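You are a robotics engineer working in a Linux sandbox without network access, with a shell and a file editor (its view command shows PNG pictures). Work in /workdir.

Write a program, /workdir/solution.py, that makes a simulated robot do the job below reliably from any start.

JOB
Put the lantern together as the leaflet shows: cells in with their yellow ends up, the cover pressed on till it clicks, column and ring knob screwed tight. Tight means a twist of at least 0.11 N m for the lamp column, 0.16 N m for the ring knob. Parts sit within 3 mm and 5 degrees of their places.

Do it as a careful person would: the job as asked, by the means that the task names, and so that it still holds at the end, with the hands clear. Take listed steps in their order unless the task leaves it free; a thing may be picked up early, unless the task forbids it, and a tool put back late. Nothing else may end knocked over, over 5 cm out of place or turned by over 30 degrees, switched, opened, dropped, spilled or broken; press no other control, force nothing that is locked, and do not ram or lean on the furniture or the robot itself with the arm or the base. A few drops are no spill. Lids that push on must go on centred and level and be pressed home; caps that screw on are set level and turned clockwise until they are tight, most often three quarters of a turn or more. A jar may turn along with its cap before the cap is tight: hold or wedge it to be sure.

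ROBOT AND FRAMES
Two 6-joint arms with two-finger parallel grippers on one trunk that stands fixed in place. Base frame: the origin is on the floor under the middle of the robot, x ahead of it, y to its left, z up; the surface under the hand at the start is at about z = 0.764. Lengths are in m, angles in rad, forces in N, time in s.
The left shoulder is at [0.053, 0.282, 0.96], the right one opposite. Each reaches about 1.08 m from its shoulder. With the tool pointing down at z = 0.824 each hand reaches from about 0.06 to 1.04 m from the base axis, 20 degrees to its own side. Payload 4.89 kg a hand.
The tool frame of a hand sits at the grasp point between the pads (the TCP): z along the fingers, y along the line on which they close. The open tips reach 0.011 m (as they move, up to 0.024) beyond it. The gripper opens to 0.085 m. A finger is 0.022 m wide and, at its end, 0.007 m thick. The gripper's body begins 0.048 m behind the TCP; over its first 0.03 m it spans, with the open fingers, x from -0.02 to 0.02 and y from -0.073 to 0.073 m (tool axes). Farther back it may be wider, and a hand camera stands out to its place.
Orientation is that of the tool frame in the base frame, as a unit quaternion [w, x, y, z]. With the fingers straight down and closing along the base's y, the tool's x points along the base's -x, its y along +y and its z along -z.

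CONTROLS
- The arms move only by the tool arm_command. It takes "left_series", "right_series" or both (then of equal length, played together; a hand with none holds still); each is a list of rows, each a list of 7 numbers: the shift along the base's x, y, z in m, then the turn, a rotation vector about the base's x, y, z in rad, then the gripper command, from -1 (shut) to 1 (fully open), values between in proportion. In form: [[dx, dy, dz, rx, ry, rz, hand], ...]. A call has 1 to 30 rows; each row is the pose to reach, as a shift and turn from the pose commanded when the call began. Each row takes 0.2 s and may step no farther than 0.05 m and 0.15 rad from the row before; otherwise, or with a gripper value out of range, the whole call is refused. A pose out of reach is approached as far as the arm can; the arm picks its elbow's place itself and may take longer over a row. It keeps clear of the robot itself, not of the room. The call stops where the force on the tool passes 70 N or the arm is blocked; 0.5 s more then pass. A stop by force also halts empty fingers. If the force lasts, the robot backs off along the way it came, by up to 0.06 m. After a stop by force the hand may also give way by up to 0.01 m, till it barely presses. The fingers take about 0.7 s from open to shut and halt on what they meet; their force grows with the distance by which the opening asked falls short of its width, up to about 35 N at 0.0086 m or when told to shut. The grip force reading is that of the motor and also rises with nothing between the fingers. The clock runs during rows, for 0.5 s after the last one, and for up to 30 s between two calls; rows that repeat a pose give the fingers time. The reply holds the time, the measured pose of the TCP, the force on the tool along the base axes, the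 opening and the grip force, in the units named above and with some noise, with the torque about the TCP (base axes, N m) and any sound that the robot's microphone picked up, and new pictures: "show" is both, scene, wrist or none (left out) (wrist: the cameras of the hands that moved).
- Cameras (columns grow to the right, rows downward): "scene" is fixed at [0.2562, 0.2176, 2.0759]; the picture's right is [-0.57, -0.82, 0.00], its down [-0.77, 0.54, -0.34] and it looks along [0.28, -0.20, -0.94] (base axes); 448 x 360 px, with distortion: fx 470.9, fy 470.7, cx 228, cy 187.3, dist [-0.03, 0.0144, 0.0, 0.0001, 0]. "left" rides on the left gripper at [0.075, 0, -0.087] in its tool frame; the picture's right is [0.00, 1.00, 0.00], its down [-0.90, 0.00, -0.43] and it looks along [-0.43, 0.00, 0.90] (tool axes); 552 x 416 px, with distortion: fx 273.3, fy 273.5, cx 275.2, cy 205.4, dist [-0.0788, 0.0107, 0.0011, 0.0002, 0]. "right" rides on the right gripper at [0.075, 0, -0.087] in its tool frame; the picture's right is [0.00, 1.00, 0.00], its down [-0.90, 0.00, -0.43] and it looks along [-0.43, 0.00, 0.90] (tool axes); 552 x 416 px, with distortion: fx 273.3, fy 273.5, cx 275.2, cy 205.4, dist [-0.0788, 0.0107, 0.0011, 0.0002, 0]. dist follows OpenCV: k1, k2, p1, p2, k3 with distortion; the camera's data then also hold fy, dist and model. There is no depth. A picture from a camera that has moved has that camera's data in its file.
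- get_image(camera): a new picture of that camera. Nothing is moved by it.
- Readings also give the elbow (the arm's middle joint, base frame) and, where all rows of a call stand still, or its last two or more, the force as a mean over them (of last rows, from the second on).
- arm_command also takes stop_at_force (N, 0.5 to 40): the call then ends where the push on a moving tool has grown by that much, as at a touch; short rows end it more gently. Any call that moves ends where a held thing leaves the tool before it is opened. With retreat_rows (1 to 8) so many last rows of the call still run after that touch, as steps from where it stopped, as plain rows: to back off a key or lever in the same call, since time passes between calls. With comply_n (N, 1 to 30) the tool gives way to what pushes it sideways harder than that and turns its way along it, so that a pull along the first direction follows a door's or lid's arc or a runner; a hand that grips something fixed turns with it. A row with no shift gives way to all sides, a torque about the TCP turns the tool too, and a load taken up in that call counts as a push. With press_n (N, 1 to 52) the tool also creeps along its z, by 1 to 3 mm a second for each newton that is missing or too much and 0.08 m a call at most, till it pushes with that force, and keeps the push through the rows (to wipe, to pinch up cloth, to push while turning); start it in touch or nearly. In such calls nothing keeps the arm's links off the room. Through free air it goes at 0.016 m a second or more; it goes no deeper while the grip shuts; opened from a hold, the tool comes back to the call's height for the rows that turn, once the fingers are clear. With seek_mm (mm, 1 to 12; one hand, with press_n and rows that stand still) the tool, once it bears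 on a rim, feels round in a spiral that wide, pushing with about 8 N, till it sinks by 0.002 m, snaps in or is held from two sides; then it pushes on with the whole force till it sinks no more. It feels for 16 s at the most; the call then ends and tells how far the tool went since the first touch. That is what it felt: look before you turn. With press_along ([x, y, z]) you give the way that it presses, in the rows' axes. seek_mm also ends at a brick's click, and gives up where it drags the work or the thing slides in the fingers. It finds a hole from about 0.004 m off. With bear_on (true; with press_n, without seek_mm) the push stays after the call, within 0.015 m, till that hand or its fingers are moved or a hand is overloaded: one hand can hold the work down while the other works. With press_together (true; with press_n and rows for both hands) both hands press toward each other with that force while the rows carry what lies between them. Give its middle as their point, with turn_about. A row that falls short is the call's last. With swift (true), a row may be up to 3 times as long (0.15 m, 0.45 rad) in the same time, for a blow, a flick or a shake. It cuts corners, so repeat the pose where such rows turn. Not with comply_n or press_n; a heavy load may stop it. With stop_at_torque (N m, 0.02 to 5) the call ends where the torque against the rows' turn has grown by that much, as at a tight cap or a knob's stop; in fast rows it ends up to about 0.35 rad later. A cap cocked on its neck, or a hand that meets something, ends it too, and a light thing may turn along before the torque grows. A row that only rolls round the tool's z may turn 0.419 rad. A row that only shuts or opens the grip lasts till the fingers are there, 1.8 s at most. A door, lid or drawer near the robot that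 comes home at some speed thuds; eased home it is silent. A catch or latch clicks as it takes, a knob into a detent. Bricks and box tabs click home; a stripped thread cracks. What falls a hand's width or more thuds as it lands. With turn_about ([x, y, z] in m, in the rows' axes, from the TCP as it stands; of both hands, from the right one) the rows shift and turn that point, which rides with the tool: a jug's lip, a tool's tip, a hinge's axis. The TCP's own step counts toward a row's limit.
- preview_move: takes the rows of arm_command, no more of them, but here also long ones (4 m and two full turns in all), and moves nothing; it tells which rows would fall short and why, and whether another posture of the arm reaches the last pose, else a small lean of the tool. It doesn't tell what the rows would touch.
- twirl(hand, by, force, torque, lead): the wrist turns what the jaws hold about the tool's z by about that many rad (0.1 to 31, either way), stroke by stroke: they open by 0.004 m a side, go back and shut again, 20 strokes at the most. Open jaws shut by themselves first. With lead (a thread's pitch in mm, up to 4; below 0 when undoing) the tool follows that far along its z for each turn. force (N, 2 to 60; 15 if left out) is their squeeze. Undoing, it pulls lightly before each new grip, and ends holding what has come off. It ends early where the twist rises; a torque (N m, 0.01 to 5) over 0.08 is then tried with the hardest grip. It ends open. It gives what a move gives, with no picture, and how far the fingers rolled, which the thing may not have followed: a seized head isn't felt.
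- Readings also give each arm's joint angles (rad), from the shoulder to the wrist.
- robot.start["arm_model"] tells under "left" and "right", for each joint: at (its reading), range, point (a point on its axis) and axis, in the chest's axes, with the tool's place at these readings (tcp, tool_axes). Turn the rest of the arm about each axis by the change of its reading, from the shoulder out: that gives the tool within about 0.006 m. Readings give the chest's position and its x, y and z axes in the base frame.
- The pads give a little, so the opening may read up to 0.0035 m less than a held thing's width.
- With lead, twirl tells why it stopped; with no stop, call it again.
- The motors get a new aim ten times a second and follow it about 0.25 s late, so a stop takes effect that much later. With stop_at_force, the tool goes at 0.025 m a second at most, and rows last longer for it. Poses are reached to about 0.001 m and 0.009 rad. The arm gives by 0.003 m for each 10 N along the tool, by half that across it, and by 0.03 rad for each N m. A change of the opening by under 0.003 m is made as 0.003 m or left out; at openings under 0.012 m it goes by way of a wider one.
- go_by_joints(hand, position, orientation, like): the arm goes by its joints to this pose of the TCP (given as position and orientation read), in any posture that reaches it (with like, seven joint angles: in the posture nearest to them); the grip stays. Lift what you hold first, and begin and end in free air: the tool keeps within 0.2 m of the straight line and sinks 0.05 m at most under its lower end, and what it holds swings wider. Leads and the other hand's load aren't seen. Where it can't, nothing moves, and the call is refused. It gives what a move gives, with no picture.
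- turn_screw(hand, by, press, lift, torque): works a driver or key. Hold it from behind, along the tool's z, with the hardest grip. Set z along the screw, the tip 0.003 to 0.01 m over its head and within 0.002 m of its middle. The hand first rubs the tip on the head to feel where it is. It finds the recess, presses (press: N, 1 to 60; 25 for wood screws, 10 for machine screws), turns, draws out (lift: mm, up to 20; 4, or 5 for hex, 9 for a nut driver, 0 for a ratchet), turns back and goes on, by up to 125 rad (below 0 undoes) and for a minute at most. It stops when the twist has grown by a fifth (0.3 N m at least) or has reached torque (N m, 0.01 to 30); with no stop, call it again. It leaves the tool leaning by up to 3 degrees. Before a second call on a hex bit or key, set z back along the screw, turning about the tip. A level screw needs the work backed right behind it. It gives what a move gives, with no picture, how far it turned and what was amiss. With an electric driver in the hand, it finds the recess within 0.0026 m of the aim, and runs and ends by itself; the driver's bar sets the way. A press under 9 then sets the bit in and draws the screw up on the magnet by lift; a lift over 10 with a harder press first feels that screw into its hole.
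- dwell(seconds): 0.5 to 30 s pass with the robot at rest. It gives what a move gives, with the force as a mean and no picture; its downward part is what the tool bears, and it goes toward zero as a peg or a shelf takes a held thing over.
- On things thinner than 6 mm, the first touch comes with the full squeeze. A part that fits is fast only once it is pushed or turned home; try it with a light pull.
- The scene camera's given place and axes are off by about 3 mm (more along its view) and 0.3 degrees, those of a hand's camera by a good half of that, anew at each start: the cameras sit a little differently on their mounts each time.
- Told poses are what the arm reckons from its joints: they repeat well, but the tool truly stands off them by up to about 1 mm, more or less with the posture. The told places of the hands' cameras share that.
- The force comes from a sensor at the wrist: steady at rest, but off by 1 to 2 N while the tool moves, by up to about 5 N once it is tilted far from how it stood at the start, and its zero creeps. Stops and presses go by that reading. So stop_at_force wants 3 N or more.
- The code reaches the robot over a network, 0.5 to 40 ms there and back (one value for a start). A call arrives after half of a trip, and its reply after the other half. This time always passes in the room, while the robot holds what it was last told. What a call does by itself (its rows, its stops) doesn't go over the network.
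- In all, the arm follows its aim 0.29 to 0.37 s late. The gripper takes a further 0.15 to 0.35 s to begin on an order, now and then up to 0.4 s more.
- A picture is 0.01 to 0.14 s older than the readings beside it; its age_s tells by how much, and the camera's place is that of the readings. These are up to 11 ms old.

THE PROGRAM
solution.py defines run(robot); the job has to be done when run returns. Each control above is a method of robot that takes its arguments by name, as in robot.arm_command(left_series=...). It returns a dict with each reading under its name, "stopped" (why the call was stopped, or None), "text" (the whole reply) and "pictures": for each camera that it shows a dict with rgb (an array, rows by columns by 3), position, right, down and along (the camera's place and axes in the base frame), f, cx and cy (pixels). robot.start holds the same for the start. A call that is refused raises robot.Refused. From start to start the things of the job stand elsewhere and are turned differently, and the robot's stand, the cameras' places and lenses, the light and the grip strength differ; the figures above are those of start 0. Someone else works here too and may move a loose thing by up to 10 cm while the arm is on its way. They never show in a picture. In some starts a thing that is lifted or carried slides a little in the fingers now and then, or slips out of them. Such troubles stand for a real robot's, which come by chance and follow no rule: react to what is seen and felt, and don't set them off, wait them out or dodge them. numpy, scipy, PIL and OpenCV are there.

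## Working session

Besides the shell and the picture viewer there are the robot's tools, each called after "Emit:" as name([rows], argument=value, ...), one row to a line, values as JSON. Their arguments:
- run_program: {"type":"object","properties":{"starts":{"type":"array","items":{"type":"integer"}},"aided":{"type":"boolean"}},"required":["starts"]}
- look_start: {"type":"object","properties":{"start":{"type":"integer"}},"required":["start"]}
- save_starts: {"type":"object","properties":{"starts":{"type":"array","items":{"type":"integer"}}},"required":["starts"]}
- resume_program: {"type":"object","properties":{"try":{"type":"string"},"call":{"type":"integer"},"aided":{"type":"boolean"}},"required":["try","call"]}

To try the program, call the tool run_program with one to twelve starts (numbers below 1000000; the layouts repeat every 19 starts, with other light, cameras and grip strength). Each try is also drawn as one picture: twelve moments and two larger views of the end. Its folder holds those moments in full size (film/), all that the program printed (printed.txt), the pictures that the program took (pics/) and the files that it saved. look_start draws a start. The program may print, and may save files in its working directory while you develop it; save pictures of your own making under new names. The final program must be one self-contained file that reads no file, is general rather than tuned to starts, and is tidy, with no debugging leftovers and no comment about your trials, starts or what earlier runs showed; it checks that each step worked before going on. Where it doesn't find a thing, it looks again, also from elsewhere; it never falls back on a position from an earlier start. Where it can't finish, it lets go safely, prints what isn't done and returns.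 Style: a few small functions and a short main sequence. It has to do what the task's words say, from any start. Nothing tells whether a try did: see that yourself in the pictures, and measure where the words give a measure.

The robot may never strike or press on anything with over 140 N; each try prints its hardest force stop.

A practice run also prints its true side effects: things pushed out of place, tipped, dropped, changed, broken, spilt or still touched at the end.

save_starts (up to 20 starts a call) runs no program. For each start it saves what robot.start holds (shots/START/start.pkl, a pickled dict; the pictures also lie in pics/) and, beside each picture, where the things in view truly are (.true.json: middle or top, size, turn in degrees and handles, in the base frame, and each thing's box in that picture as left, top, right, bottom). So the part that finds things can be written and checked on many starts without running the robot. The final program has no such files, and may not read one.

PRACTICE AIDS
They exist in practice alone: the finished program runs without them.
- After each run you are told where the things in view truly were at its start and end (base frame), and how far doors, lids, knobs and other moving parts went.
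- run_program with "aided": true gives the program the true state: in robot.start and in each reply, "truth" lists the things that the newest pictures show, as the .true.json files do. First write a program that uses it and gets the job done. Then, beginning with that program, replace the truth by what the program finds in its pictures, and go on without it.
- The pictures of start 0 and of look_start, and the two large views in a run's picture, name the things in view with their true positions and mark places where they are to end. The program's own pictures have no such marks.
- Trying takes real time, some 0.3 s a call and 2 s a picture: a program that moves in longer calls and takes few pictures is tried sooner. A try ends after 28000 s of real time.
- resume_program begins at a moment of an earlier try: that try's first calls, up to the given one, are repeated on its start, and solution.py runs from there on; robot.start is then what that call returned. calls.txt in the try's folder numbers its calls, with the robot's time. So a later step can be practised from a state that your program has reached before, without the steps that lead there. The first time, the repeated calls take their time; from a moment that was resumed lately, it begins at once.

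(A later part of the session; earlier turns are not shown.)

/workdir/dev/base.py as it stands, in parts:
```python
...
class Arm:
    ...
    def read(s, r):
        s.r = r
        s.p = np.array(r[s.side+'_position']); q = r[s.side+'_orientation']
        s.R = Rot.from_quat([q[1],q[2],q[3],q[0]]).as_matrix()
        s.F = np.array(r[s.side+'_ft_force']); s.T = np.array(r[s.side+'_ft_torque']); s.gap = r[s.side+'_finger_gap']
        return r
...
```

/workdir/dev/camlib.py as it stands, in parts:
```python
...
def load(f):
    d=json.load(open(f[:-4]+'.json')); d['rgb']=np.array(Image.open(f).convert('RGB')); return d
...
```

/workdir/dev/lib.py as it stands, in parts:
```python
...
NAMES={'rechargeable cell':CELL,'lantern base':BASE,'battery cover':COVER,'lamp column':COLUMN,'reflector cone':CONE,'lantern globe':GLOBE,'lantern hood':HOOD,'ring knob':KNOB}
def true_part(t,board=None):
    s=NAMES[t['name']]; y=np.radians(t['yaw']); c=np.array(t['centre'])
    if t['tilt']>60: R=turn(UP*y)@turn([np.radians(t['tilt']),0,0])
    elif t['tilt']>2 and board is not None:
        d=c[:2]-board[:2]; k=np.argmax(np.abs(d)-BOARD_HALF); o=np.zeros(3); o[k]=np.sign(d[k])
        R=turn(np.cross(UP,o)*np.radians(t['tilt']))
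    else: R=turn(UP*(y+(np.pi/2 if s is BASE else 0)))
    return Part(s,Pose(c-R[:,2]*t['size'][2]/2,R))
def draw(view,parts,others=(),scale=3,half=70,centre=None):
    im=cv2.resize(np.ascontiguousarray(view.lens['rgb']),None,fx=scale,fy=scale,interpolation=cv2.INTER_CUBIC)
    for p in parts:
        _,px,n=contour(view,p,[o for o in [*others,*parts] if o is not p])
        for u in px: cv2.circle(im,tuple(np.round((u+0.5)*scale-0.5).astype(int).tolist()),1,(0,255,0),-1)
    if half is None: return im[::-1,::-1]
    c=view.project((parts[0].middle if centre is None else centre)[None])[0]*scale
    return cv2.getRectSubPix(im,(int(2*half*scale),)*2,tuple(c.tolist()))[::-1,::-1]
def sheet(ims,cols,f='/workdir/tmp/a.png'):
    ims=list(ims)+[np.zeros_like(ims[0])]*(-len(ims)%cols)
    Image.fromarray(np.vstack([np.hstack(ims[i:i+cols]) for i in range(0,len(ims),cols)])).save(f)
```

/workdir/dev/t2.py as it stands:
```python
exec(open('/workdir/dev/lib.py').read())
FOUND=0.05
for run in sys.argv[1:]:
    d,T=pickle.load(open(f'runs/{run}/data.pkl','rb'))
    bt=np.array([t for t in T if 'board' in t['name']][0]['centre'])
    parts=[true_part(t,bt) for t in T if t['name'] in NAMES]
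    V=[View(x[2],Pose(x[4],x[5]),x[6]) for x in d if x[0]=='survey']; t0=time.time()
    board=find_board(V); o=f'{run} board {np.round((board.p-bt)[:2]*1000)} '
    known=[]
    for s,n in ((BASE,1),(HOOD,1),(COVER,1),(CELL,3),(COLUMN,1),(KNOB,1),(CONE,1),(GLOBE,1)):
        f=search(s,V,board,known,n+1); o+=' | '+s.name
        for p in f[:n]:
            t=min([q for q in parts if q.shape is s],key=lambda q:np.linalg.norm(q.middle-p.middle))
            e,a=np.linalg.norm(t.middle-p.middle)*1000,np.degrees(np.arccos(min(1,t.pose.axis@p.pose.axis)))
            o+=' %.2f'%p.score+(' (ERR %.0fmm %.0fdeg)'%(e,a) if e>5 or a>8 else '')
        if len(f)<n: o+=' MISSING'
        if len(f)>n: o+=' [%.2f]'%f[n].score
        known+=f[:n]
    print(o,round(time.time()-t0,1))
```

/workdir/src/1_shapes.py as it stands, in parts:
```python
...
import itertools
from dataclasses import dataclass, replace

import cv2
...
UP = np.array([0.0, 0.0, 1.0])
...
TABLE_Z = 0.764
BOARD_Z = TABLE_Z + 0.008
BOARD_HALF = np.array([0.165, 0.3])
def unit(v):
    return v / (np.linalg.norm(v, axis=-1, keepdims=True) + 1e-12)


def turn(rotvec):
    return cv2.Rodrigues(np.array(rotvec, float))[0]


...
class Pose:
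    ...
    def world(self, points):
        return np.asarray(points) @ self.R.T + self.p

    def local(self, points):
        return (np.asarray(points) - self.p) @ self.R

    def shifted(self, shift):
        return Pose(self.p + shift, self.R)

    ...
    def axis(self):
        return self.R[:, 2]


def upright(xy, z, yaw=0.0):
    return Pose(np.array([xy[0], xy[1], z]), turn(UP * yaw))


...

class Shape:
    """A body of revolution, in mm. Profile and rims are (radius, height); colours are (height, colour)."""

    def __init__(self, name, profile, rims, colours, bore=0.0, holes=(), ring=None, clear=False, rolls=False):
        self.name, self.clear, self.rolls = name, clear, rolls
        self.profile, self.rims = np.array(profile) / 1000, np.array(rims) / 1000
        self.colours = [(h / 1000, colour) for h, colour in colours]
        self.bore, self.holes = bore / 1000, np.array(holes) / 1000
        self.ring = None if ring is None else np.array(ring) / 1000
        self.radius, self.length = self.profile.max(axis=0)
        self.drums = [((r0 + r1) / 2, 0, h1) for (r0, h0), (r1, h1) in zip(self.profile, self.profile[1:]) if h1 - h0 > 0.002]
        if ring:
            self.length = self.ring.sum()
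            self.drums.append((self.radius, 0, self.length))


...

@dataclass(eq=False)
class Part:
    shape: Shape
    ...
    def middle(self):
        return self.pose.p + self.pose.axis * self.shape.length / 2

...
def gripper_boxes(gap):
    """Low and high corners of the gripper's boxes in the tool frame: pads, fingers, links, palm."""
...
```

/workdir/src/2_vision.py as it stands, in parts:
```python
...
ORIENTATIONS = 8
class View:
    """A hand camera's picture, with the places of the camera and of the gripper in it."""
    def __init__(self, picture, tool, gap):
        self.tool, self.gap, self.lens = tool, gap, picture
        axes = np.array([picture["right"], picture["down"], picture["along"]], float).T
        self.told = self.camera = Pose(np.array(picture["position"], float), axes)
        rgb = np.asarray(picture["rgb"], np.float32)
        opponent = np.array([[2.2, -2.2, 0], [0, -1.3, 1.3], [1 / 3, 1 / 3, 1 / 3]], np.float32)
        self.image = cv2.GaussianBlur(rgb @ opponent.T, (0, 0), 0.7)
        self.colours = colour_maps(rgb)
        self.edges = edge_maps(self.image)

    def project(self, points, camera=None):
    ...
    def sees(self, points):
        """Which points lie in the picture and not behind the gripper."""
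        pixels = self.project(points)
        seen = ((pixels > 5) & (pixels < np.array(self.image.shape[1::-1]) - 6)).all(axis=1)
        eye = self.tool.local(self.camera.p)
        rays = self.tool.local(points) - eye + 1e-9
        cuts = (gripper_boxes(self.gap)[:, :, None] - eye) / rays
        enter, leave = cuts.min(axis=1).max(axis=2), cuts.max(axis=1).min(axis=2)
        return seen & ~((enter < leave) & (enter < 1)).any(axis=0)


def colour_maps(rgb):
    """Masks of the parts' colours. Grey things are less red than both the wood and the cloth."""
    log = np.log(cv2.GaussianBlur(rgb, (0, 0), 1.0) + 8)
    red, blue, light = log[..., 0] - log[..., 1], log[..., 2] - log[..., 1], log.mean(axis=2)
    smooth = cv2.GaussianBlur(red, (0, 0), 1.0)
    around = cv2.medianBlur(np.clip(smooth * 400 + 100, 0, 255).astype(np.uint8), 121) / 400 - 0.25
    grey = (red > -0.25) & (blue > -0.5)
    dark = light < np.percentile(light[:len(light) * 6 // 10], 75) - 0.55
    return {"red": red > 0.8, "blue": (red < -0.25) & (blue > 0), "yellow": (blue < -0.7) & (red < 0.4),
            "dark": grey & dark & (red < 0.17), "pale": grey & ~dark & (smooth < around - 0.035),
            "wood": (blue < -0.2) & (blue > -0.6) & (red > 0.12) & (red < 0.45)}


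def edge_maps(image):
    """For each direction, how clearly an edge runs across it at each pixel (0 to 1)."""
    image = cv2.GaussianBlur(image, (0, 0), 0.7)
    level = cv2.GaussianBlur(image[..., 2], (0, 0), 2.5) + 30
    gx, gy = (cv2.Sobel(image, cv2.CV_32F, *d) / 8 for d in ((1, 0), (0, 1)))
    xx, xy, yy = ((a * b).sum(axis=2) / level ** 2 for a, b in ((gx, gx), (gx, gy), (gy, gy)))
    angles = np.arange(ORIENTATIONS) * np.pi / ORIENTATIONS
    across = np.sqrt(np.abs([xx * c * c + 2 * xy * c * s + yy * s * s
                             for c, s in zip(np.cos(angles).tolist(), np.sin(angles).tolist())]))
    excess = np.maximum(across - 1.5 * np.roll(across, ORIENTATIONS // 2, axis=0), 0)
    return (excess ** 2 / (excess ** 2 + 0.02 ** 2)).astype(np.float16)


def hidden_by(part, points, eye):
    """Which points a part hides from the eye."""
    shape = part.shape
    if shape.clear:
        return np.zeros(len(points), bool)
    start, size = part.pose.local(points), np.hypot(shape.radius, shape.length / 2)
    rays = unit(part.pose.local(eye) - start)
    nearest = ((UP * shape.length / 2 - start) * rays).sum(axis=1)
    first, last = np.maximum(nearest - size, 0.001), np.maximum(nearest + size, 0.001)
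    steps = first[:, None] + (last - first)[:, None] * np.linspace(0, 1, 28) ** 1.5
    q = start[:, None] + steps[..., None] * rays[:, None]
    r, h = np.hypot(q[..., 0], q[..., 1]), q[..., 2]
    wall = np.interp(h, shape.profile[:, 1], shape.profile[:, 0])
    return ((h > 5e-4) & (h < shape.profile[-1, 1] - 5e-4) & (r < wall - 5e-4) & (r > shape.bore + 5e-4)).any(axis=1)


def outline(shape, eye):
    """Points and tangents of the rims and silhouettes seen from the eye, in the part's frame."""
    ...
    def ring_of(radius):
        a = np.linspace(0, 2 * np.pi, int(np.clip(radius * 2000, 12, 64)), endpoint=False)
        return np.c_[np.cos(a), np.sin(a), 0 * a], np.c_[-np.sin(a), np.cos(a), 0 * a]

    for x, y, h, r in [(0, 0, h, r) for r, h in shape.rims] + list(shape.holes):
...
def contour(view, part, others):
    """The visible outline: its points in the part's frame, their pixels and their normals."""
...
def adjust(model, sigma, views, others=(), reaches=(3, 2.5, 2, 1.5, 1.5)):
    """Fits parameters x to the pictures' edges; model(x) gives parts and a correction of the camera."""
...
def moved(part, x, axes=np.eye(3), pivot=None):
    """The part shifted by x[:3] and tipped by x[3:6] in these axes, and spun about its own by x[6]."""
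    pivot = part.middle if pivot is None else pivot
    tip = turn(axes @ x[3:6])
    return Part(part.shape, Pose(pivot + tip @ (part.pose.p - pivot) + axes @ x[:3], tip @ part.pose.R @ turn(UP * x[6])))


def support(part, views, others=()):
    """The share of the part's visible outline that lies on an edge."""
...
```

```bash
cd /workdir && python - <<'E'
import re
p='src/1_shapes.py'; s=open(p).read()
s=s.replace("from dataclasses import dataclass, replace\n","from dataclasses import dataclass, field\nfrom functools import cached_property\n")
a=s.index("class Shape:"); b=s.index("@dataclass(eq=False)\nclass Part")
s=s[:a]+'''def circle(count):
    angles = np.linspace(0, 2 * np.pi, count, endpoint=False)
    return np.c_[np.cos(angles), np.sin(angles), np.zeros(count)]


class Shape:
    """A body of revolution, given in mm. Profile and rims are (radius, height), colours (radius, height, name).

    It is gripped where it is `width` wide, with the fingertips down to `lowest` and the tool at one of
    the `leans`. A part that may lie on its side is then gripped at the height `lying_grip`.
    """

    def __init__(self, name, profile, rims, colours, width=0.0, lowest=0.0, leans=(), lying_grip=0.0,
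                 bore=0.0, holes=(), ring=None, clear=False):
        self.name, self.leans, self.clear, self.rolls = name, leans, clear, lying_grip > 0
        self.profile, self.rims, self.holes = (np.array(table) / 1000 for table in (profile, rims, holes))
        self.width, self.lowest, self.lying_grip, self.bore = np.array([width, lowest, lying_grip, bore]) / 1000
        self.colours = [((circle(8) * r + UP * h) / 1000, colour) for r, h, colour in colours]
        self.radius, self.length = self.profile.max(axis=0)
        edges = list(zip(self.profile, self.profile[1:]))
        self.drums = [(min(r0, r1), h1) for (r0, h0), (r1, h1) in edges] + [(self.radius, self.profile[1, 1])]
        self.ring = None if ring is None else np.array(ring) / 1000
        if ring:
            self.length = self.ring.sum()
            self.drums.append((self.radius, self.length))
            edges.append(((self.radius, self.ring[0]), (0.005, self.length)))
        levels = np.vstack([np.linspace(a, b, int(np.hypot(*np.subtract(b, a)) / 0.006) + 2) for a, b in edges])
        self.skin = np.vstack([circle(int(r / 0.001) + 3) * r + UP * h for r, h in levels])


SOCKETS = 24 * circle(3)[:, :2]
BASE = Shape("base", [(47.8, 0), (47.8, 39.5), (43.3, 39.6), (43.3, 47), (42, 48)],
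             [(47.5, 7.5), (47.9, 15.9), (47.8, 39.7), (43.2, 47.1)], [(39, 45, "red")],
             holes=[(*s, 47.9, 9.8) for s in SOCKETS])
CELL = Shape("cell", [(9, 0), (9, 64)], [(9, 1.3), (9.2, 52.5), (8.8, 64.1), (5, 64.3)],
             [(4, 12, "blue"), (4, 28, "blue"), (4, 57, "yellow")],
             width=18, lowest=46, leans=(0, 0.25, -0.25, 0.45), lying_grip=36)
COVER = Shape("cover", [(47.7, 0), (47.7, 34), (45, 37), (24.8, 37.1), (24.8, 48), (4, 49), (4, 61)],
              [(47.7, 0.7), (47.5, 34.2), (24.8, 38.3), (24.8, 48), (4, 50.4), (4, 60.6)], [(38, 25, "dark")],
              width=49, lowest=39, leans=(0, 0.25, -0.25, 0.45))
COLUMN = Shape("column", [(12, 0), (12, 78.5), (10, 80), (3.9, 80.1), (3.9, 112), (3, 114)],
               [(12, 1), (12, 78.7), (3.9, 80.7), (3, 114.2)], [(6, h, "pale") for h in (35, 50, 70)],
               width=24, lowest=58, leans=(0,), lying_grip=50)
CONE = Shape("cone", [(22.3, 0), (22.3, 8.3), (15.4, 18)],
             [(22.5, 3), (22.5, 8.2), (15.5, 18.1), (12.2, 18.1), (12.4, 1.4)], [(14, 18, "grey")],
             width=44.5, lowest=2, leans=(0.7, -0.7), bore=12.4)
GLOBE = Shape("globe", [(27.8, 0), (27.8, 95)], [(27.7, 0.5), (27.8, 95.3), (25.8, 95.5)],
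              [(22, h, "pale") for h in (25, 50, 75)],
              width=56, lowest=67, leans=(0, 0.25, 0.45), lying_grip=60, bore=25.5, clear=True)
HOOD = Shape("hood", [(45, 0), (45.8, 2.5), (15.7, 15), (15.7, 25.9)],
             [(46, 2.5), (16, 15), (15.6, 24.5), (4.4, 25.9)], [(36, 5, "red")],
             width=32, lowest=17.5, leans=(0, 0.25, -0.25, 0.45))
KNOB = Shape("knob", [(13.3, 0), (13.3, 19)], [(13.3, 0.4), (13.1, 18.8), (4.9, 0.1)],
             [(7, 6, "dark"), (7, 14, "dark")],
             width=27.5, lowest=4, leans=(0,), lying_grip=9, ring=(28.6, 12.1, 2.8))


'''+s[b:]
open(p,'w').write(s)

p='src/2_vision.py'; s=open(p).read()
s=s.replace('''        rgb = np.asarray(picture["rgb"], np.float32)
''','''        self.rgb = np.asarray(picture["rgb"], np.float32)
''').replace('''rgb @ opponent.T, (0, 0), 0.7)
        self.colours = colour_maps(rgb)
        self.edges = edge_maps(self.image)
''','''self.rgb @ opponent.T, (0, 0), 0.7)

    @cached_property
    def colours(self):
        return colour_maps(self.rgb)

    @cached_property
    def edges(self):
        return edge_maps(self.image)
''')
a=s.index("def colour_maps"); b=s.index("def edge_maps")
s=s[:a]+'''def colour_maps(rgb):
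    """Masks of the scene's colours. Wood and tablecloth share one tint; grey things fall short of it."""
    log = np.log(cv2.GaussianBlur(rgb, (0, 0), 1.0) + 8)
    red, blue, light = log[..., 0] - log[..., 1], log[..., 2] - log[..., 1], log.mean(axis=2)
    wood = (blue < -0.2) & (blue > -0.6) & (red > 0.12) & (red < 0.45)
    tint = cv2.GaussianBlur(red + 0.53 * blue, (0, 0), 1.1)
    tint -= np.median(tint[wood] if wood.mean() > 0.03 else tint)
    plain = (red > -0.25) & (blue > -0.5)
    dark = light < np.percentile(light[:len(light) * 6 // 10], 75) - 0.55
    return {"red": red > 0.8, "blue": (red < -0.25) & (blue > 0), "yellow": (blue < -0.7) & (red < 0.4),
            "dark": plain & dark & (red < 0.17), "grey": plain & (tint < -0.03), "pale": plain & ~dark & (tint < -0.03),
            "wood": wood, "brown": (tint > 0.07) & (red < 0.7), "foreign": tint < -0.05}


'''+s[b:]
s=s.replace('''        a = np.linspace(0, 2 * np.pi, int(np.clip(radius * 2000, 12, 64)), endpoint=False)
        return np.c_[np.cos(a), np.sin(a), 0 * a], np.c_[-np.sin(a), np.cos(a), 0 * a]
''','''        out = circle(int(np.clip(radius * 2000, 12, 64)))
        return out, out[:, [1, 0, 2]] * [-1, 1, 0]
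''')
s=s.replace('''    start, size = part.pose.local(points), np.hypot(shape.radius, shape.length / 2)
    rays = unit(part.pose.local(eye) - start)
    nearest = ((UP * shape.length / 2 - start) * rays).sum(axis=1)
''','''    start, size = part.pose.local(points), np.hypot(shape.radius, shape.length / 2)
    rays, to_middle = unit(part.pose.local(eye) - start), UP * shape.length / 2 - start
    nearest = (to_middle * rays).sum(axis=1)
    if shape.clear or not ((to_middle ** 2).sum(axis=1) - nearest ** 2 < size ** 2).any():
        return np.zeros(len(points), bool)
''').replace('''    shape = part.shape
    if shape.clear:
        return np.zeros(len(points), bool)
    start''','''    shape = part.shape
    start''')
open(p,'w').write(s)
E
cat > src/3_search.py <<'E'
# ---------------------------------------------------------------- finding things

GRID = 0.004
FOUND = 0.2


def table_grid(z, centre=(0.72, 0.0), half=(0.36, 0.6)):
    x, y = np.meshgrid(*[np.arange(c - h, c + h, GRID) for c, h in zip(centre, half)], indexing="ij")
    return np.dstack([x, y, np.full_like(x, z)])


def colour_share(views, colours, points):
    """For each point, the share of the views that show one of these colours there."""
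    flat = points.reshape(-1, 3)
    hits, seen = np.zeros(len(flat)), np.zeros(len(flat))
    for view in views:
        visible = view.sees(flat)
        u, v = np.round(view.project(flat[visible])).astype(int).T
        hits[visible] += np.any([view.colours[c][v, u] for c in colours], axis=0)
        seen += visible
    return (hits / np.maximum(seen, 1)).reshape(points.shape[:-1])


def solid(mask, size=3):
    return cv2.morphologyEx(mask.astype(np.uint8), cv2.MORPH_OPEN, np.ones((size, size)))


def find_board(views):
    """The pose of the board's top, x across it and away from the robot."""
    grid = table_grid(BOARD_Z)
    count, labels, stats, _ = cv2.connectedComponentsWithStats(solid(colour_share(views, ["wood"], grid) > 0.5))
    if count < 2:
        return None
    points = grid[labels == 1 + stats[1:, cv2.CC_STAT_AREA].argmax()]
    centre, size, angle = cv2.minAreaRect(points[:, :2].astype(np.float32))
    if np.abs(np.sort(size) - 2 * BOARD_HALF).max() > 0.04:
        return None
    return upright(centre, BOARD_Z, np.radians((angle + 45) % 90 - 45))


def beyond_edge(board, points):
    """How far points lie outside the board's edges, along its x and y."""
    return np.abs(board.local(points)[..., :2]) - BOARD_HALF


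def find_clutter(views, board, parts):
    """Points on what is no part: the holders on the board, the things beside it, the leaflet behind it."""
    grid = table_grid(BOARD_Z + 0.016, board.p[:2], BOARD_HALF + [0.1, 0.28])
    outside, free = beyond_edge(board, grid), distance_to(parts, grid)
    holders = solid(colour_share(views, ["brown"], grid) > 0.5) * (outside.max(axis=2) < 0) * (free > 0.005)
    beside = solid(colour_share(views, ["foreign"], grid) > 0.5) * (outside[..., 1] > 0.06) * (free > 0.05)
    beside = grid[::2, ::2][beside[::2, ::2] > 0]
    up, across = (a.ravel() for a in np.meshgrid(np.arange(0, 0.3, 0.012), np.arange(-0.27, 0.28, 0.012)))
    leaflet = board.world(np.c_[BOARD_HALF[0] + 0.018 + up * np.sin(0.5), across, up * np.cos(0.5) - 0.008])
    return np.vstack([grid[holders > 0], beside, beside + UP * 0.035, leaflet])


def distance_to(parts, points):
    """The distance of points from the nearest of the parts, each taken as a stack of cylinders."""
    best = np.full(np.shape(points)[:-1], 1.0)
    for part in parts:
        q = part.pose.local(points)
        r, h = np.hypot(q[..., 0], q[..., 1]), q[..., 2]
        for radius, height in part.shape.drums:
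            side, end = r - radius, np.maximum(-h, h - height)
            outside = np.hypot(np.maximum(side, 0), np.maximum(end, 0))
            best = np.minimum(best, outside + np.minimum(np.maximum(side, end), 0))
    return best


def lying_at(shape, spot, z, yaw):
    """The pose of a part on its side, with its top toward yaw and its own y upward."""
    R = turn(UP * (yaw + np.pi / 2)) @ turn([np.pi / 2, 0, 0])
    return Pose(upright(spot, z + shape.radius).p - R[:, 2] * shape.length / 2, R)


def attitudes(shape, spot, board):
    """The ways a part may rest with its middle over this spot."""
    beyond = beyond_edge(board, spot)
    z = BOARD_Z if beyond.max() < 0 else TABLE_Z
    spins = {BASE: np.arange(10) * 2 * np.pi / 30, KNOB: np.arange(6) * np.pi / 6}.get(shape, [0.0])
    poses = [upright(spot, z, spin) for spin in spins]
    if abs(beyond.max()) < shape.radius + 0.01 and shape.radius > 0.02:
        k = beyond.argmax()
        outward = board.R[:, k] * np.sign(board.local(spot)[k])
        for tilt in (0.0, 0.14, 0.27):
            R = turn(np.cross(UP, outward) * tilt)
            poses.append(Pose(upright(spot, BOARD_Z - 0.006 * tilt).p - R[:, 2] * [1, 1, 0] * shape.length / 2, R))
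    if shape.rolls:
        poses += [lying_at(shape, spot, z, yaw) for yaw in np.arange(18 if shape.clear else 36) * np.pi / 18]
    return [Part(shape, pose) for pose in poses]


def slide_onto_edges(parts, views, span, others=(), axes=np.eye(3)[:2]):
    """The shift along two axes, up to span, that lays the parts' outlines on most edges, and their share."""
    steps = np.linspace(-span, span, 2 * min(int(span / 0.0012), 12) + 1)
    shifts = np.dstack(np.meshgrid(steps, steps)).reshape(-1, 2)
    total, count = np.zeros(len(shifts)), 10
    for view, part in itertools.product(views, parts):
        _, pixels, normals = contour(view, part, [other for other in (*parts, *others) if other is not part])
        origin, *ends = view.project(part.middle + np.vstack([np.zeros(3), axes * 0.001]))
        places = pixels + (shifts @ (np.array(ends) - origin) * 1000)[:, None]
        u, v = np.clip(np.round(places), 0, np.array(view.image.shape[1::-1]) - 1).astype(int).transpose(2, 0, 1)
        bins = np.round(np.arctan2(normals[:, 1], normals[:, 0]) / np.pi * ORIENTATIONS).astype(int) % ORIENTATIONS
        total, count = total + view.edges[bins, v, u].sum(axis=1, dtype=np.float32), count + len(pixels)
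    return shifts[total.argmax()] @ axes, total.max() / count


def colour_match(part, views):
    shares = [colour_share(views, [colour], part.pose.world(ring)).mean() for ring, colour in part.shape.colours]
    return min(0.1 + 1.3 * np.mean(shares), 1.0)


def nudged(part, views, span):
    """The part slid over the table onto the edges near it."""
    shift, share = slide_onto_edges([part], views, span)
    part = Part(part.shape, part.pose.shifted(shift))
    part.score = share * colour_match(part, views)
    return part


def refine(part, views, others=(), height=0.002, tipping=0.1):
    """The part's pose fitted to the pictures, and scored by its edges and colours."""
    sigma = [0.004, 0.004, height, tipping, tipping, tipping, 0.3]
    part = moved(part, adjust(lambda x: ([moved(part, x)], None), sigma, views, others, (4, 3, 2.5, 2, 1.5, 1.5)))
    part.score = support(part, views, others) * colour_match(part, views)
    return part


def best_views(views, spot, count=3):
    around = spot + np.array([[0, 0, 0], [0.03, 0, 0.03], [-0.03, 0, 0], [0, 0.03, 0], [0, -0.03, 0]])
    seen = [(-view.sees(around).sum(), np.linalg.norm(view.camera.p - spot), k) for k, view in enumerate(views)]
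    return [views[k] for hits, _, k in sorted(seen)[:count] if hits <= -3]


def likely_spots(shape, views, board, others, count):
    """Spots on and around the board where the pictures agree on the shape's colours."""
    colours = {colour for _, colour in shape.colours}
    heights = [BOARD_Z + max(ring[0, 2] for ring, _ in shape.colours[:2])]
    heights += [BOARD_Z - 0.004 + shape.radius] * shape.rolls
    spots = []
    for z in heights:
        grid = table_grid(z, board.p[:2] - [0.03, 0], BOARD_HALF + [0.12, 0.15])
        x, y = np.moveaxis(board.local(grid)[..., :2], 2, 0)
        share = colour_share(views, colours, grid) * (distance_to(others, grid) > 0.003)
        share *= (x < BOARD_HALF[0] + 0.045) | (np.abs(y) > 0.25)
        near, far = (cv2.GaussianBlur(share, (0, 0), k * shape.radius / GRID) for k in (0.6, 2))
        merit = near - 0.7 * far
        peaks = (merit == maximum_filter(merit, 7)) & (merit > 0.04)
        spots += zip(merit[peaks], grid[peaks])
    chosen = []
    for _, spot in sorted(spots, key=lambda s: -s[0]):
        if all(np.linalg.norm((spot - other)[:2]) > 0.012 for other in chosen):
            chosen.append(spot)
    return chosen[:count]


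def search(shape, views, board, others, wanted=1):
    """The best fits of this shape in the pictures, apart from the parts that are known."""
    guesses = []
    for spot in likely_spots(shape, views, board, others, 6 + 2 * wanted):
        near = best_views(views, spot)
        here = [(nudged(part, near, 0.015), near) for part in attitudes(shape, spot, board) if near]
        guesses += sorted(here, key=lambda guess: -guess[0].score)[:3]
    guesses.sort(key=lambda guess: -guess[0].score)
    fits = [refine(part, near, others) for part, near in guesses[:3 + 4 * wanted]]
    found = []
    for part in sorted(fits, key=lambda part: -part.score):
        if part.score > FOUND and distance_to([*others, *found], part.middle) > shape.radius / 2:
            found.append(part)
    return found[:wanted]


E
sed -i 's/t.pose.axis@p.pose.axis/abs(t.pose.axis@p.pose.axis)/; s/f=search(s,V,board,known,n+1)/f=search(s,V,board,known,n+1)/' dev/t2.py
python dev/t2.py 013_start0 013_start2 013_start13
```

```text
013_start0 board [-1. -0.]  | base 0.52 [0.16] | hood 0.66 [0.08] | cover 0.48 [0.18] | cell 0.70 0.51 (ERR 11mm 0deg) 0.35 | column 0.62 [0.29] | knob 0.52 [0.30] | cone 0.30 [0.16] | globe 0.31 [0.25] 35.6
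013_start2 board [ 1. -2.]  | base 0.52 [0.11] | hood 0.74 | cover 0.46 [0.16] | cell 0.69 0.48 0.40 (ERR 166mm 90deg) [0.40] | column 0.50 [0.29] | knob 0.63 [0.30] | cone 0.44 [0.18] | globe 0.28 [0.26] 34.5
013_start13 board [-3. -2.]  | base 0.51 [0.11] | hood 0.76 | cover 0.46 [0.09] | cell 0.55 0.46 0.41 [0.41] | column 0.43 [0.27] | knob 0.68 [0.24] | cone 0.38 [0.16] | globe 0.30 [0.21] 33.6
```

```bash
cd /workdir && cat > dev/t7.py <<'E'
exec(open('/workdir/dev/lib.py').read())
import cProfile,pstats
FOUND=0.05
ims=[]
for run in ('013_start0','013_start2','013_start13'):
    d,T=pickle.load(open(f'runs/{run}/data.pkl','rb'))
    bt=np.array([t for t in T if 'board' in t['name']][0]['centre'])
    parts=[true_part(t,bt) for t in T if t['name'] in NAMES]
    V=[View(x[2],Pose(x[4],x[5]),x[6]) for x in d if x[0]=='survey']
    board=find_board(V)
    known=[p for p in parts if p.shape in (BASE,HOOD,COVER)]
    pr=cProfile.Profile(); pr.enable()
    f=search(CELL,V,board,known,4); g=search(GLOBE,V,board,[p for p in parts if p.shape is not GLOBE],2)
    pr.disable()
    for p in (f+f)[:4]+g:
        ims.append(draw(best_views(V,p.middle)[0],[p],half=50,scale=3)); print(run,p.shape.name,p.middle.round(3),p.pose.axis.round(2),round(p.score,2))
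sheet(ims,6)
pstats.Stats(pr).sort_stats('tottime').print_stats(8)
E
python dev/t7.py | cut -c1-150
```

```text
013_start0 cell [ 0.492 -0.016  0.772] [-1.    0.01 -0.  ] 0.7
013_start0 cell [0.486 0.143 0.773] [ 1.   -0.02  0.  ] 0.51
013_start0 cell [0.654 0.222 0.805] [0.01 0.   1.  ] 0.35
013_start0 cell [ 0.492 -0.016  0.772] [-1.    0.01 -0.  ] 0.7
013_start0 globe [ 0.769 -0.302  0.817] [-0.    0.01  1.  ] 0.31
013_start0 globe [0.878 0.077 0.792] [-0.    1.    0.01] 0.25
013_start2 cell [0.903 0.254 0.804] [-0.02  0.    1.  ] 0.69
013_start2 cell [0.668 0.137 0.804] [-0.    0.01  1.  ] 0.48
013_start2 cell [0.909 0.419 0.774] [ 0.31 -0.95 -0.  ] 0.4
013_start2 cell [ 0.658 -0.078  0.806] [-0.01 -0.02  1.  ] 0.4
013_start2 globe [ 0.863 -0.346  0.816] [ 0.01 -0.26  0.97] 0.28
013_start2 globe [0.978 0.153 0.791] [ 0.02  1.   -0.02] 0.26
013_start13 cell [0.641 0.023 0.803] [0.02 0.02 1.  ] 0.55
013_start13 cell [0.646 0.217 0.802] [0.04 0.   1.  ] 0.46
013_start13 cell [0.687 0.101 0.802] [0.04 0.01 1.  ] 0.41
013_start13 cell [0.907 0.373 0.773] [ 0.3  -0.95 -0.02] 0.41
013_start13 globe [ 0.972 -0.307  0.816] [ 0.28 -0.    0.96] 0.3
013_start13 globe [0.982 0.109 0.791] [-0.99  0.15  0.01] 0.2
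         2330090 function calls in 14.640 seconds

   Ordered by: internal time
   List reduced from 213 to 8 due to restriction <8>

   ncalls  tottime  percall  cumtime  percall filename:lineno(function)
      729    3.153    0.004    9.590    0.013 solution:453(slide_onto_edges)
    99436    2.780    0.000    2.780    0.000 {method 'reduce' of 'numpy.ufunc' objects}
    23156    1.083    0.000    1.978    0.000 solution:180(project)
     7944    0.559    0.000    3.194    0.000 solution:197(sees)
     4900    0.429    0.000    0.767    0.000 solution:235(hidden_by)
    51429    0.333    0.000    0.344    0.000 solution:51(local)
```

View /workdir/tmp/a.png

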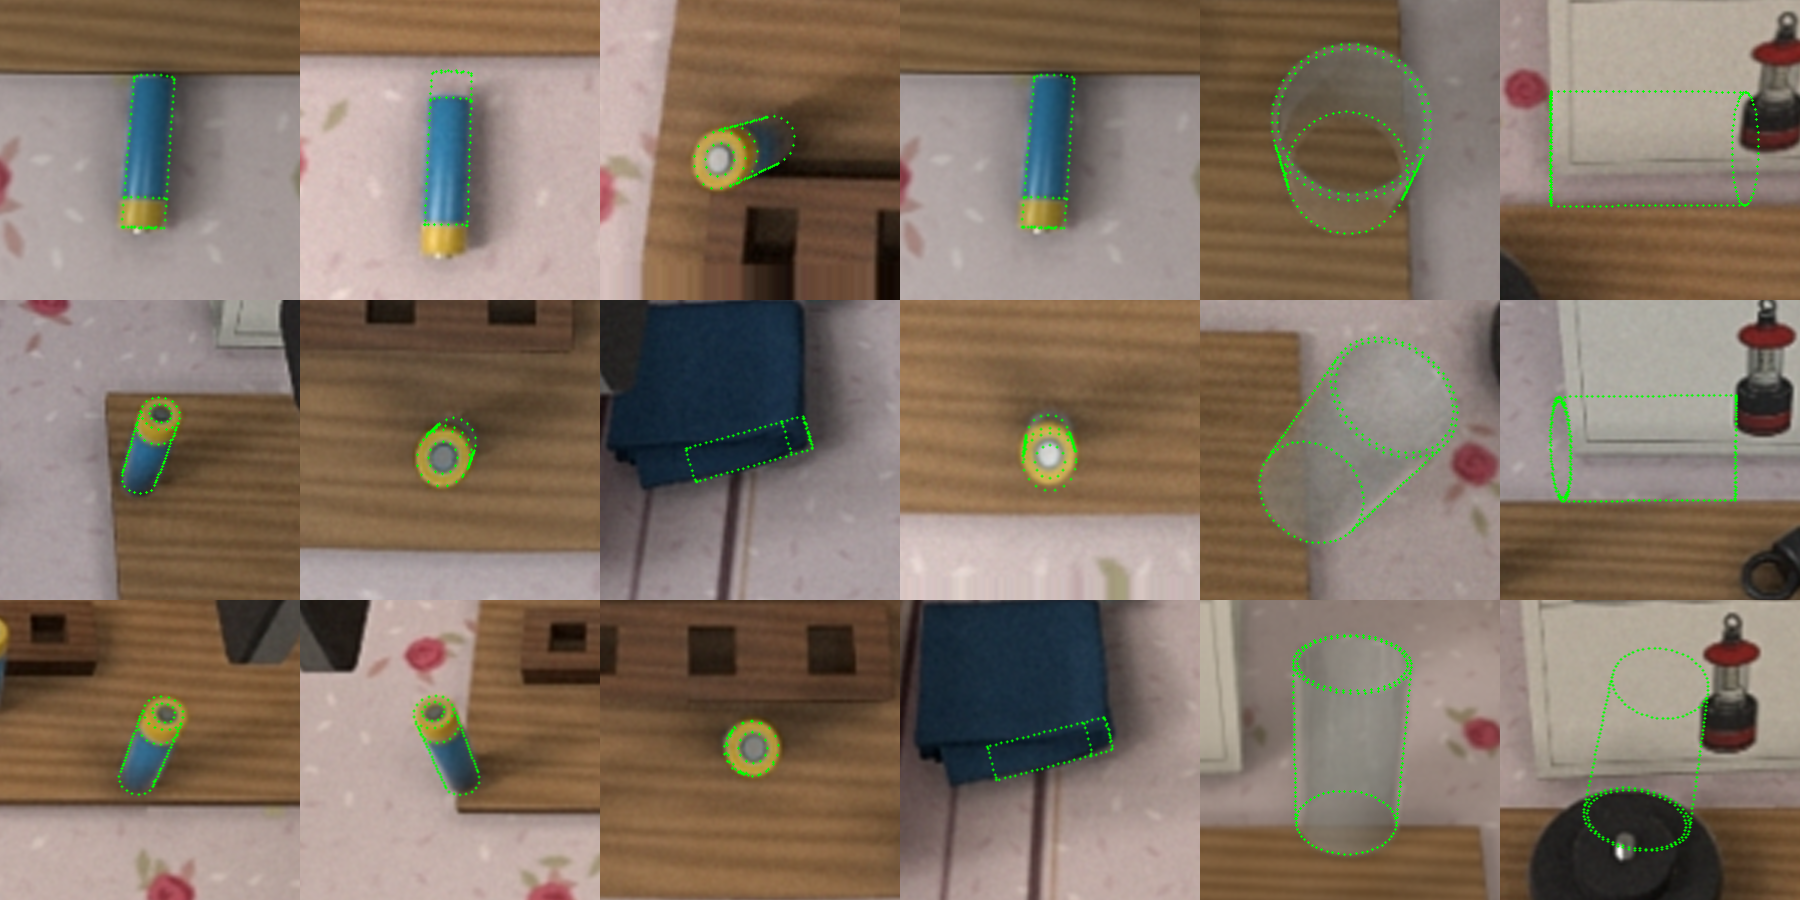

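```bash
cd /workdir && python - <<'E'
p='src/3_search.py'; s=open(p).read()
a=s.index("def colour_match"); b=s.index("def nudged")
s=s[:a]+'''def colour_match(part, views):
    """From 0 to 1: the part shows its colours, above all at its top, and they end at its outline."""
    rings, colours = zip(*part.shape.colours)
    shares = [colour_share(views, [colour], part.pose.world(ring)).mean() for ring, colour in zip(rings, colours)]
    spilt = []
    for view in views:
        pixels = view.project(part.pose.world(part.shape.skin))
        middle, rays = pixels.mean(axis=0), circle(24)[:, :2]
        corners = pixels[(pixels @ rays.T).argmax(axis=0)]
        around = np.vstack([corners, (corners + np.roll(corners, 1, axis=0)) / 2])
        around = around + 6 * unit(around - middle)
        u, v = np.clip(np.round(around), 0, np.array(view.image.shape[1::-1]) - 1).astype(int).T
        spilt.append(np.any([view.colours[colour][v, u] for colour in colours], axis=0).mean())
    return min(0.1 + 1.3 * np.mean(shares), 0.1 + 3 * shares[-1], 1.0) * (1 - np.mean(spilt))


'''+s[b:]
s=s.replace('''    guesses = []
    for spot in likely_spots(shape, views, board, others, 6 + 2 * wanted):
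        near = best_views(views, spot)
        here = [(nudged(part, near, 0.015), near) for part in attitudes(shape, spot, board) if near]''','''    guesses = []
    for spot in likely_spots(shape, views, board, others, 6 + 2 * wanted):
        near = best_views(views, spot)
        here = [(nudged(part, near[:2], 0.015), near) for part in attitudes(shape, spot, board) if near]''')
s=s.replace("steps = np.linspace(-span, span, 2 * min(int(span / 0.0012), 12) + 1)","steps = np.linspace(-span, span, 2 * min(int(span / 0.001), 10) + 1)")
s=s.replace("    for view, part in itertools.product(views, parts):\n        _, pixels","    for view, part in itertools.product(views, parts):\n        _, pixels")
open(p,'w').write(s)
p='src/2_vision.py'; s=open(p).read()
s=s.replace('''        self.tool, self.gap, self.lens = tool, gap, picture
''','''        self.tool, self.boxes, self.lens = tool, gripper_boxes(gap), picture
''').replace('''        cuts = (gripper_boxes(self.gap)[:, :, None] - eye) / rays
        enter, leave = cuts.min(axis=1).max(axis=2), cuts.max(axis=1).min(axis=2)
''','''        low, high = (self.boxes - eye).transpose(1, 2, 0)[..., None] / rays.T[:, None]
        enter, leave = np.minimum(low, high).max(axis=0), np.maximum(low, high).min(axis=0)
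''')
open(p,'w').write(s)
E
python dev/t2.py 013_start0 013_start2 013_start13
```

```text
013_start0 board [-1. -0.]  | base 0.52 [0.17] | hood 0.61 [0.07] | cover 0.48 [0.15] | cell 0.70 0.34 0.15 (ERR 562mm 4deg) [0.07] | column 0.58 [0.19] | knob 0.54 [0.27] | cone 0.41 [0.10] | globe 0.28 [0.17] 28.1
013_start2 board [ 1. -2.]  | base 0.52 [0.11] | hood 0.74 | cover 0.40 [0.14] | cell 0.69 0.46 0.40 [0.15] | column 0.52 [0.28] | knob 0.63 [0.29] | cone 0.43 [0.11] | globe 0.28 [0.26] 26.9
013_start13 board [-3. -2.]  | base 0.51 [0.11] | hood 0.76 | cover 0.42 [0.05] | cell 0.56 0.47 0.28 [0.12] | column 0.39 [0.22] | knob 0.68 [0.23] | cone 0.37 [0.10] | globe 0.25 [0.16] 25.4
```

```bash
cd /workdir && cat > dev/t8.py <<'E'
exec(open('/workdir/dev/lib.py').read())
np.set_printoptions(precision=3,suppress=True)
ims=[]
for run,shape in (('013_start0',CELL),('013_start2',GLOBE),('013_start13',CELL)):
    d,T=pickle.load(open(f'runs/{run}/data.pkl','rb'))
    bt=np.array([t for t in T if 'board' in t['name']][0]['centre'])
    parts=[true_part(t,bt) for t in T if t['name'] in NAMES]
    V=[View(x[2],Pose(x[4],x[5]),x[6]) for x in d if x[0]=='survey']
    board=find_board(V); known=[p for p in parts if p.shape is not shape]
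    print([p.middle for p in parts if p.shape is shape])
    for spot in likely_spots(shape,V,board,known,12 if shape is CELL else 8):
        near=best_views(V,spot); g=max((nudged(p,near[:2],0.015) for p in attitudes(shape,spot,board)),key=lambda p:p.score); r=refine(g,near,known)
        print(spot,len(near),g.middle,g.pose.axis.round(1),round(g.score,2),'->',round(support(r,near,known),2),round(colour_match(r,near),2))
    for k in (1,6):
        c=V[k].colours; ims.append((np.dstack([c['yellow'],c['pale'],c['blue']])*255).astype(np.uint8)[::-1,::-1])
sheet(ims,3)
E
python dev/t8.py
```

```text
[array([0.655, 0.222, 0.804]), array([ 0.492, -0.015,  0.773]), array([0.476, 0.144, 0.773])]
[0.493 0.144 0.777] 3 [0.487 0.144 0.773] [-1.  0.  0.] 0.06 -> 0.56 0.1
[ 0.513 -0.016  0.777] 3 [ 0.502 -0.016  0.773] [ 1. -0.  0.] 0.06 -> 0.5 0.1
[ 0.485 -0.016  0.777] 3 [ 0.492 -0.016  0.773] [-1.  0.  0.] 0.81 -> 0.7 1.0
[0.893 0.412 0.777] 3 [0.899 0.403 0.773] [0.9 0.5 0. ] 0.04 -> 0.36 0.1
[ 0.789 -0.48   0.8  ] 1 [ 0.784 -0.492  0.773] [ 0.9 -0.3  0. ] 0.2 -> 0.17 0.52
[0.817 0.404 0.777] 3 [0.832 0.402 0.773] [-1.  0.  0.] 0.03 -> 0.36 0.07
[0.653 0.22  0.8  ] 3 [0.653 0.223 0.804] [0. 0. 1.] 0.35 -> 0.57 0.6
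[0.865 0.404 0.8  ] 3 [0.869 0.393 0.773] [0.9 0.3 0. ] 0.05 -> 0.26 0.1
[0.805 0.4   0.8  ] 3 [0.796 0.398 0.773] [-0.3  0.9  0. ] 0.03 -> 0.24 0.09
[ 0.713 -0.48   0.8  ] 2 [ 0.716 -0.495  0.773] [ 0.9 -0.3  0. ] 0.11 -> 0.15 0.41
[ 0.669 -0.48   0.8  ] 3 [ 0.681 -0.495  0.773] [-0.9 -0.3  0. ] 0.13 -> 0.22 0.32
[ 0.497 -0.036  0.8  ] 3 [ 0.491 -0.021  0.773] [-1.  0.  0.] 0.49 -> 0.45 1.0
[array([ 0.862, -0.346,  0.817])]
[ 0.867 -0.346  0.796] 3 [ 0.863 -0.348  0.816] [ 0.  -0.3  1. ] 0.38 -> 0.28 1.0
[ 0.975 -0.17   0.822] 3 [ 0.981 -0.184  0.792] [0.2 1.  0. ] 0.25 -> 0.14 0.87
[ 0.975 -0.01   0.822] 3 [ 0.984 -0.025  0.792] [-0.8  0.6  0. ] 0.1 -> 0.12 0.75
[0.979 0.146 0.822] 1 [0.981 0.152 0.792] [0. 1. 0.] 0.26 -> 0.29 0.89
[ 0.987 -0.178  0.796] 3 [ 0.977 -0.174  0.792] [0. 1. 0.] 0.25 -> 0.29 0.8
[ 0.987 -0.038  0.796] 2 [ 0.974 -0.053  0.818] [0.1 0.  1. ] 0.14 -> 0.14 0.59
[ 0.891 -0.174  0.796] 3 [ 0.876 -0.17   0.8  ] [ 1. -0.  0.] 0.16 -> 0.2 0.51
[ 1.047 -0.414  0.822] 1 [ 1.052 -0.428  0.792] [-0.2  1.   0. ] 0.09 -> 0.27 0.1
[array([0.646, 0.217, 0.804]), array([0.641, 0.022, 0.804]), array([0.686, 0.101, 0.804])]
[ 0.891 -0.532  0.8  ] 1 [ 0.895 -0.547  0.773] [ 0.9 -0.3  0. ] 0.22 -> 0.18 0.51
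[0.987 0.364 0.777] 2 [1.002 0.355 0.773] [0.9 0.5 0. ] 0.03 -> 0.3 0.1
[0.911 0.364 0.777] 3 [0.897 0.352 0.773] [-0.5  0.9  0. ] 0.03 -> 0.22 0.1
[ 0.831 -0.532  0.8  ] 1 [ 0.823 -0.547  0.773] [ 0.9 -0.3  0. ] 0.14 -> 0.13 0.39
[0.967 0.36  0.8  ] 2 [0.967 0.346 0.773] [0.9 0.3 0. ] 0.03 -> 0.24 0.08
[0.639 0.024 0.8  ] 3 [0.64  0.021 0.804] [0. 0. 1.] 0.76 -> 0.56 1.0
[0.687 0.1   0.8  ] 3 [0.685 0.1   0.804] [0. 0. 1.] 0.35 -> 0.4 0.71
[0.895 0.364 0.8  ] 3 [0.895 0.349 0.773] [-0.3  0.9  0. ] 0.04 -> 0.27 0.09
[0.647 0.216 0.8  ] 3 [0.647 0.217 0.804] [0. 0. 1.] 0.76 -> 0.47 1.0
[ 0.787 -0.532  0.8  ] 2 [ 0.781 -0.546  0.773] [-0.9 -0.3  0. ] 0.12 -> 0.29 0.18
[ 0.763 -0.532  0.8  ] 2 [ 0.751 -0.547  0.773] [ 0.9 -0.5  0. ] 0.09 -> 0.2 0.44
[0.959 0.32  0.8  ] 2 [0.95  0.335 0.773] [ 1. -0.  0.] 0.04 -> 0.37 0.08
```

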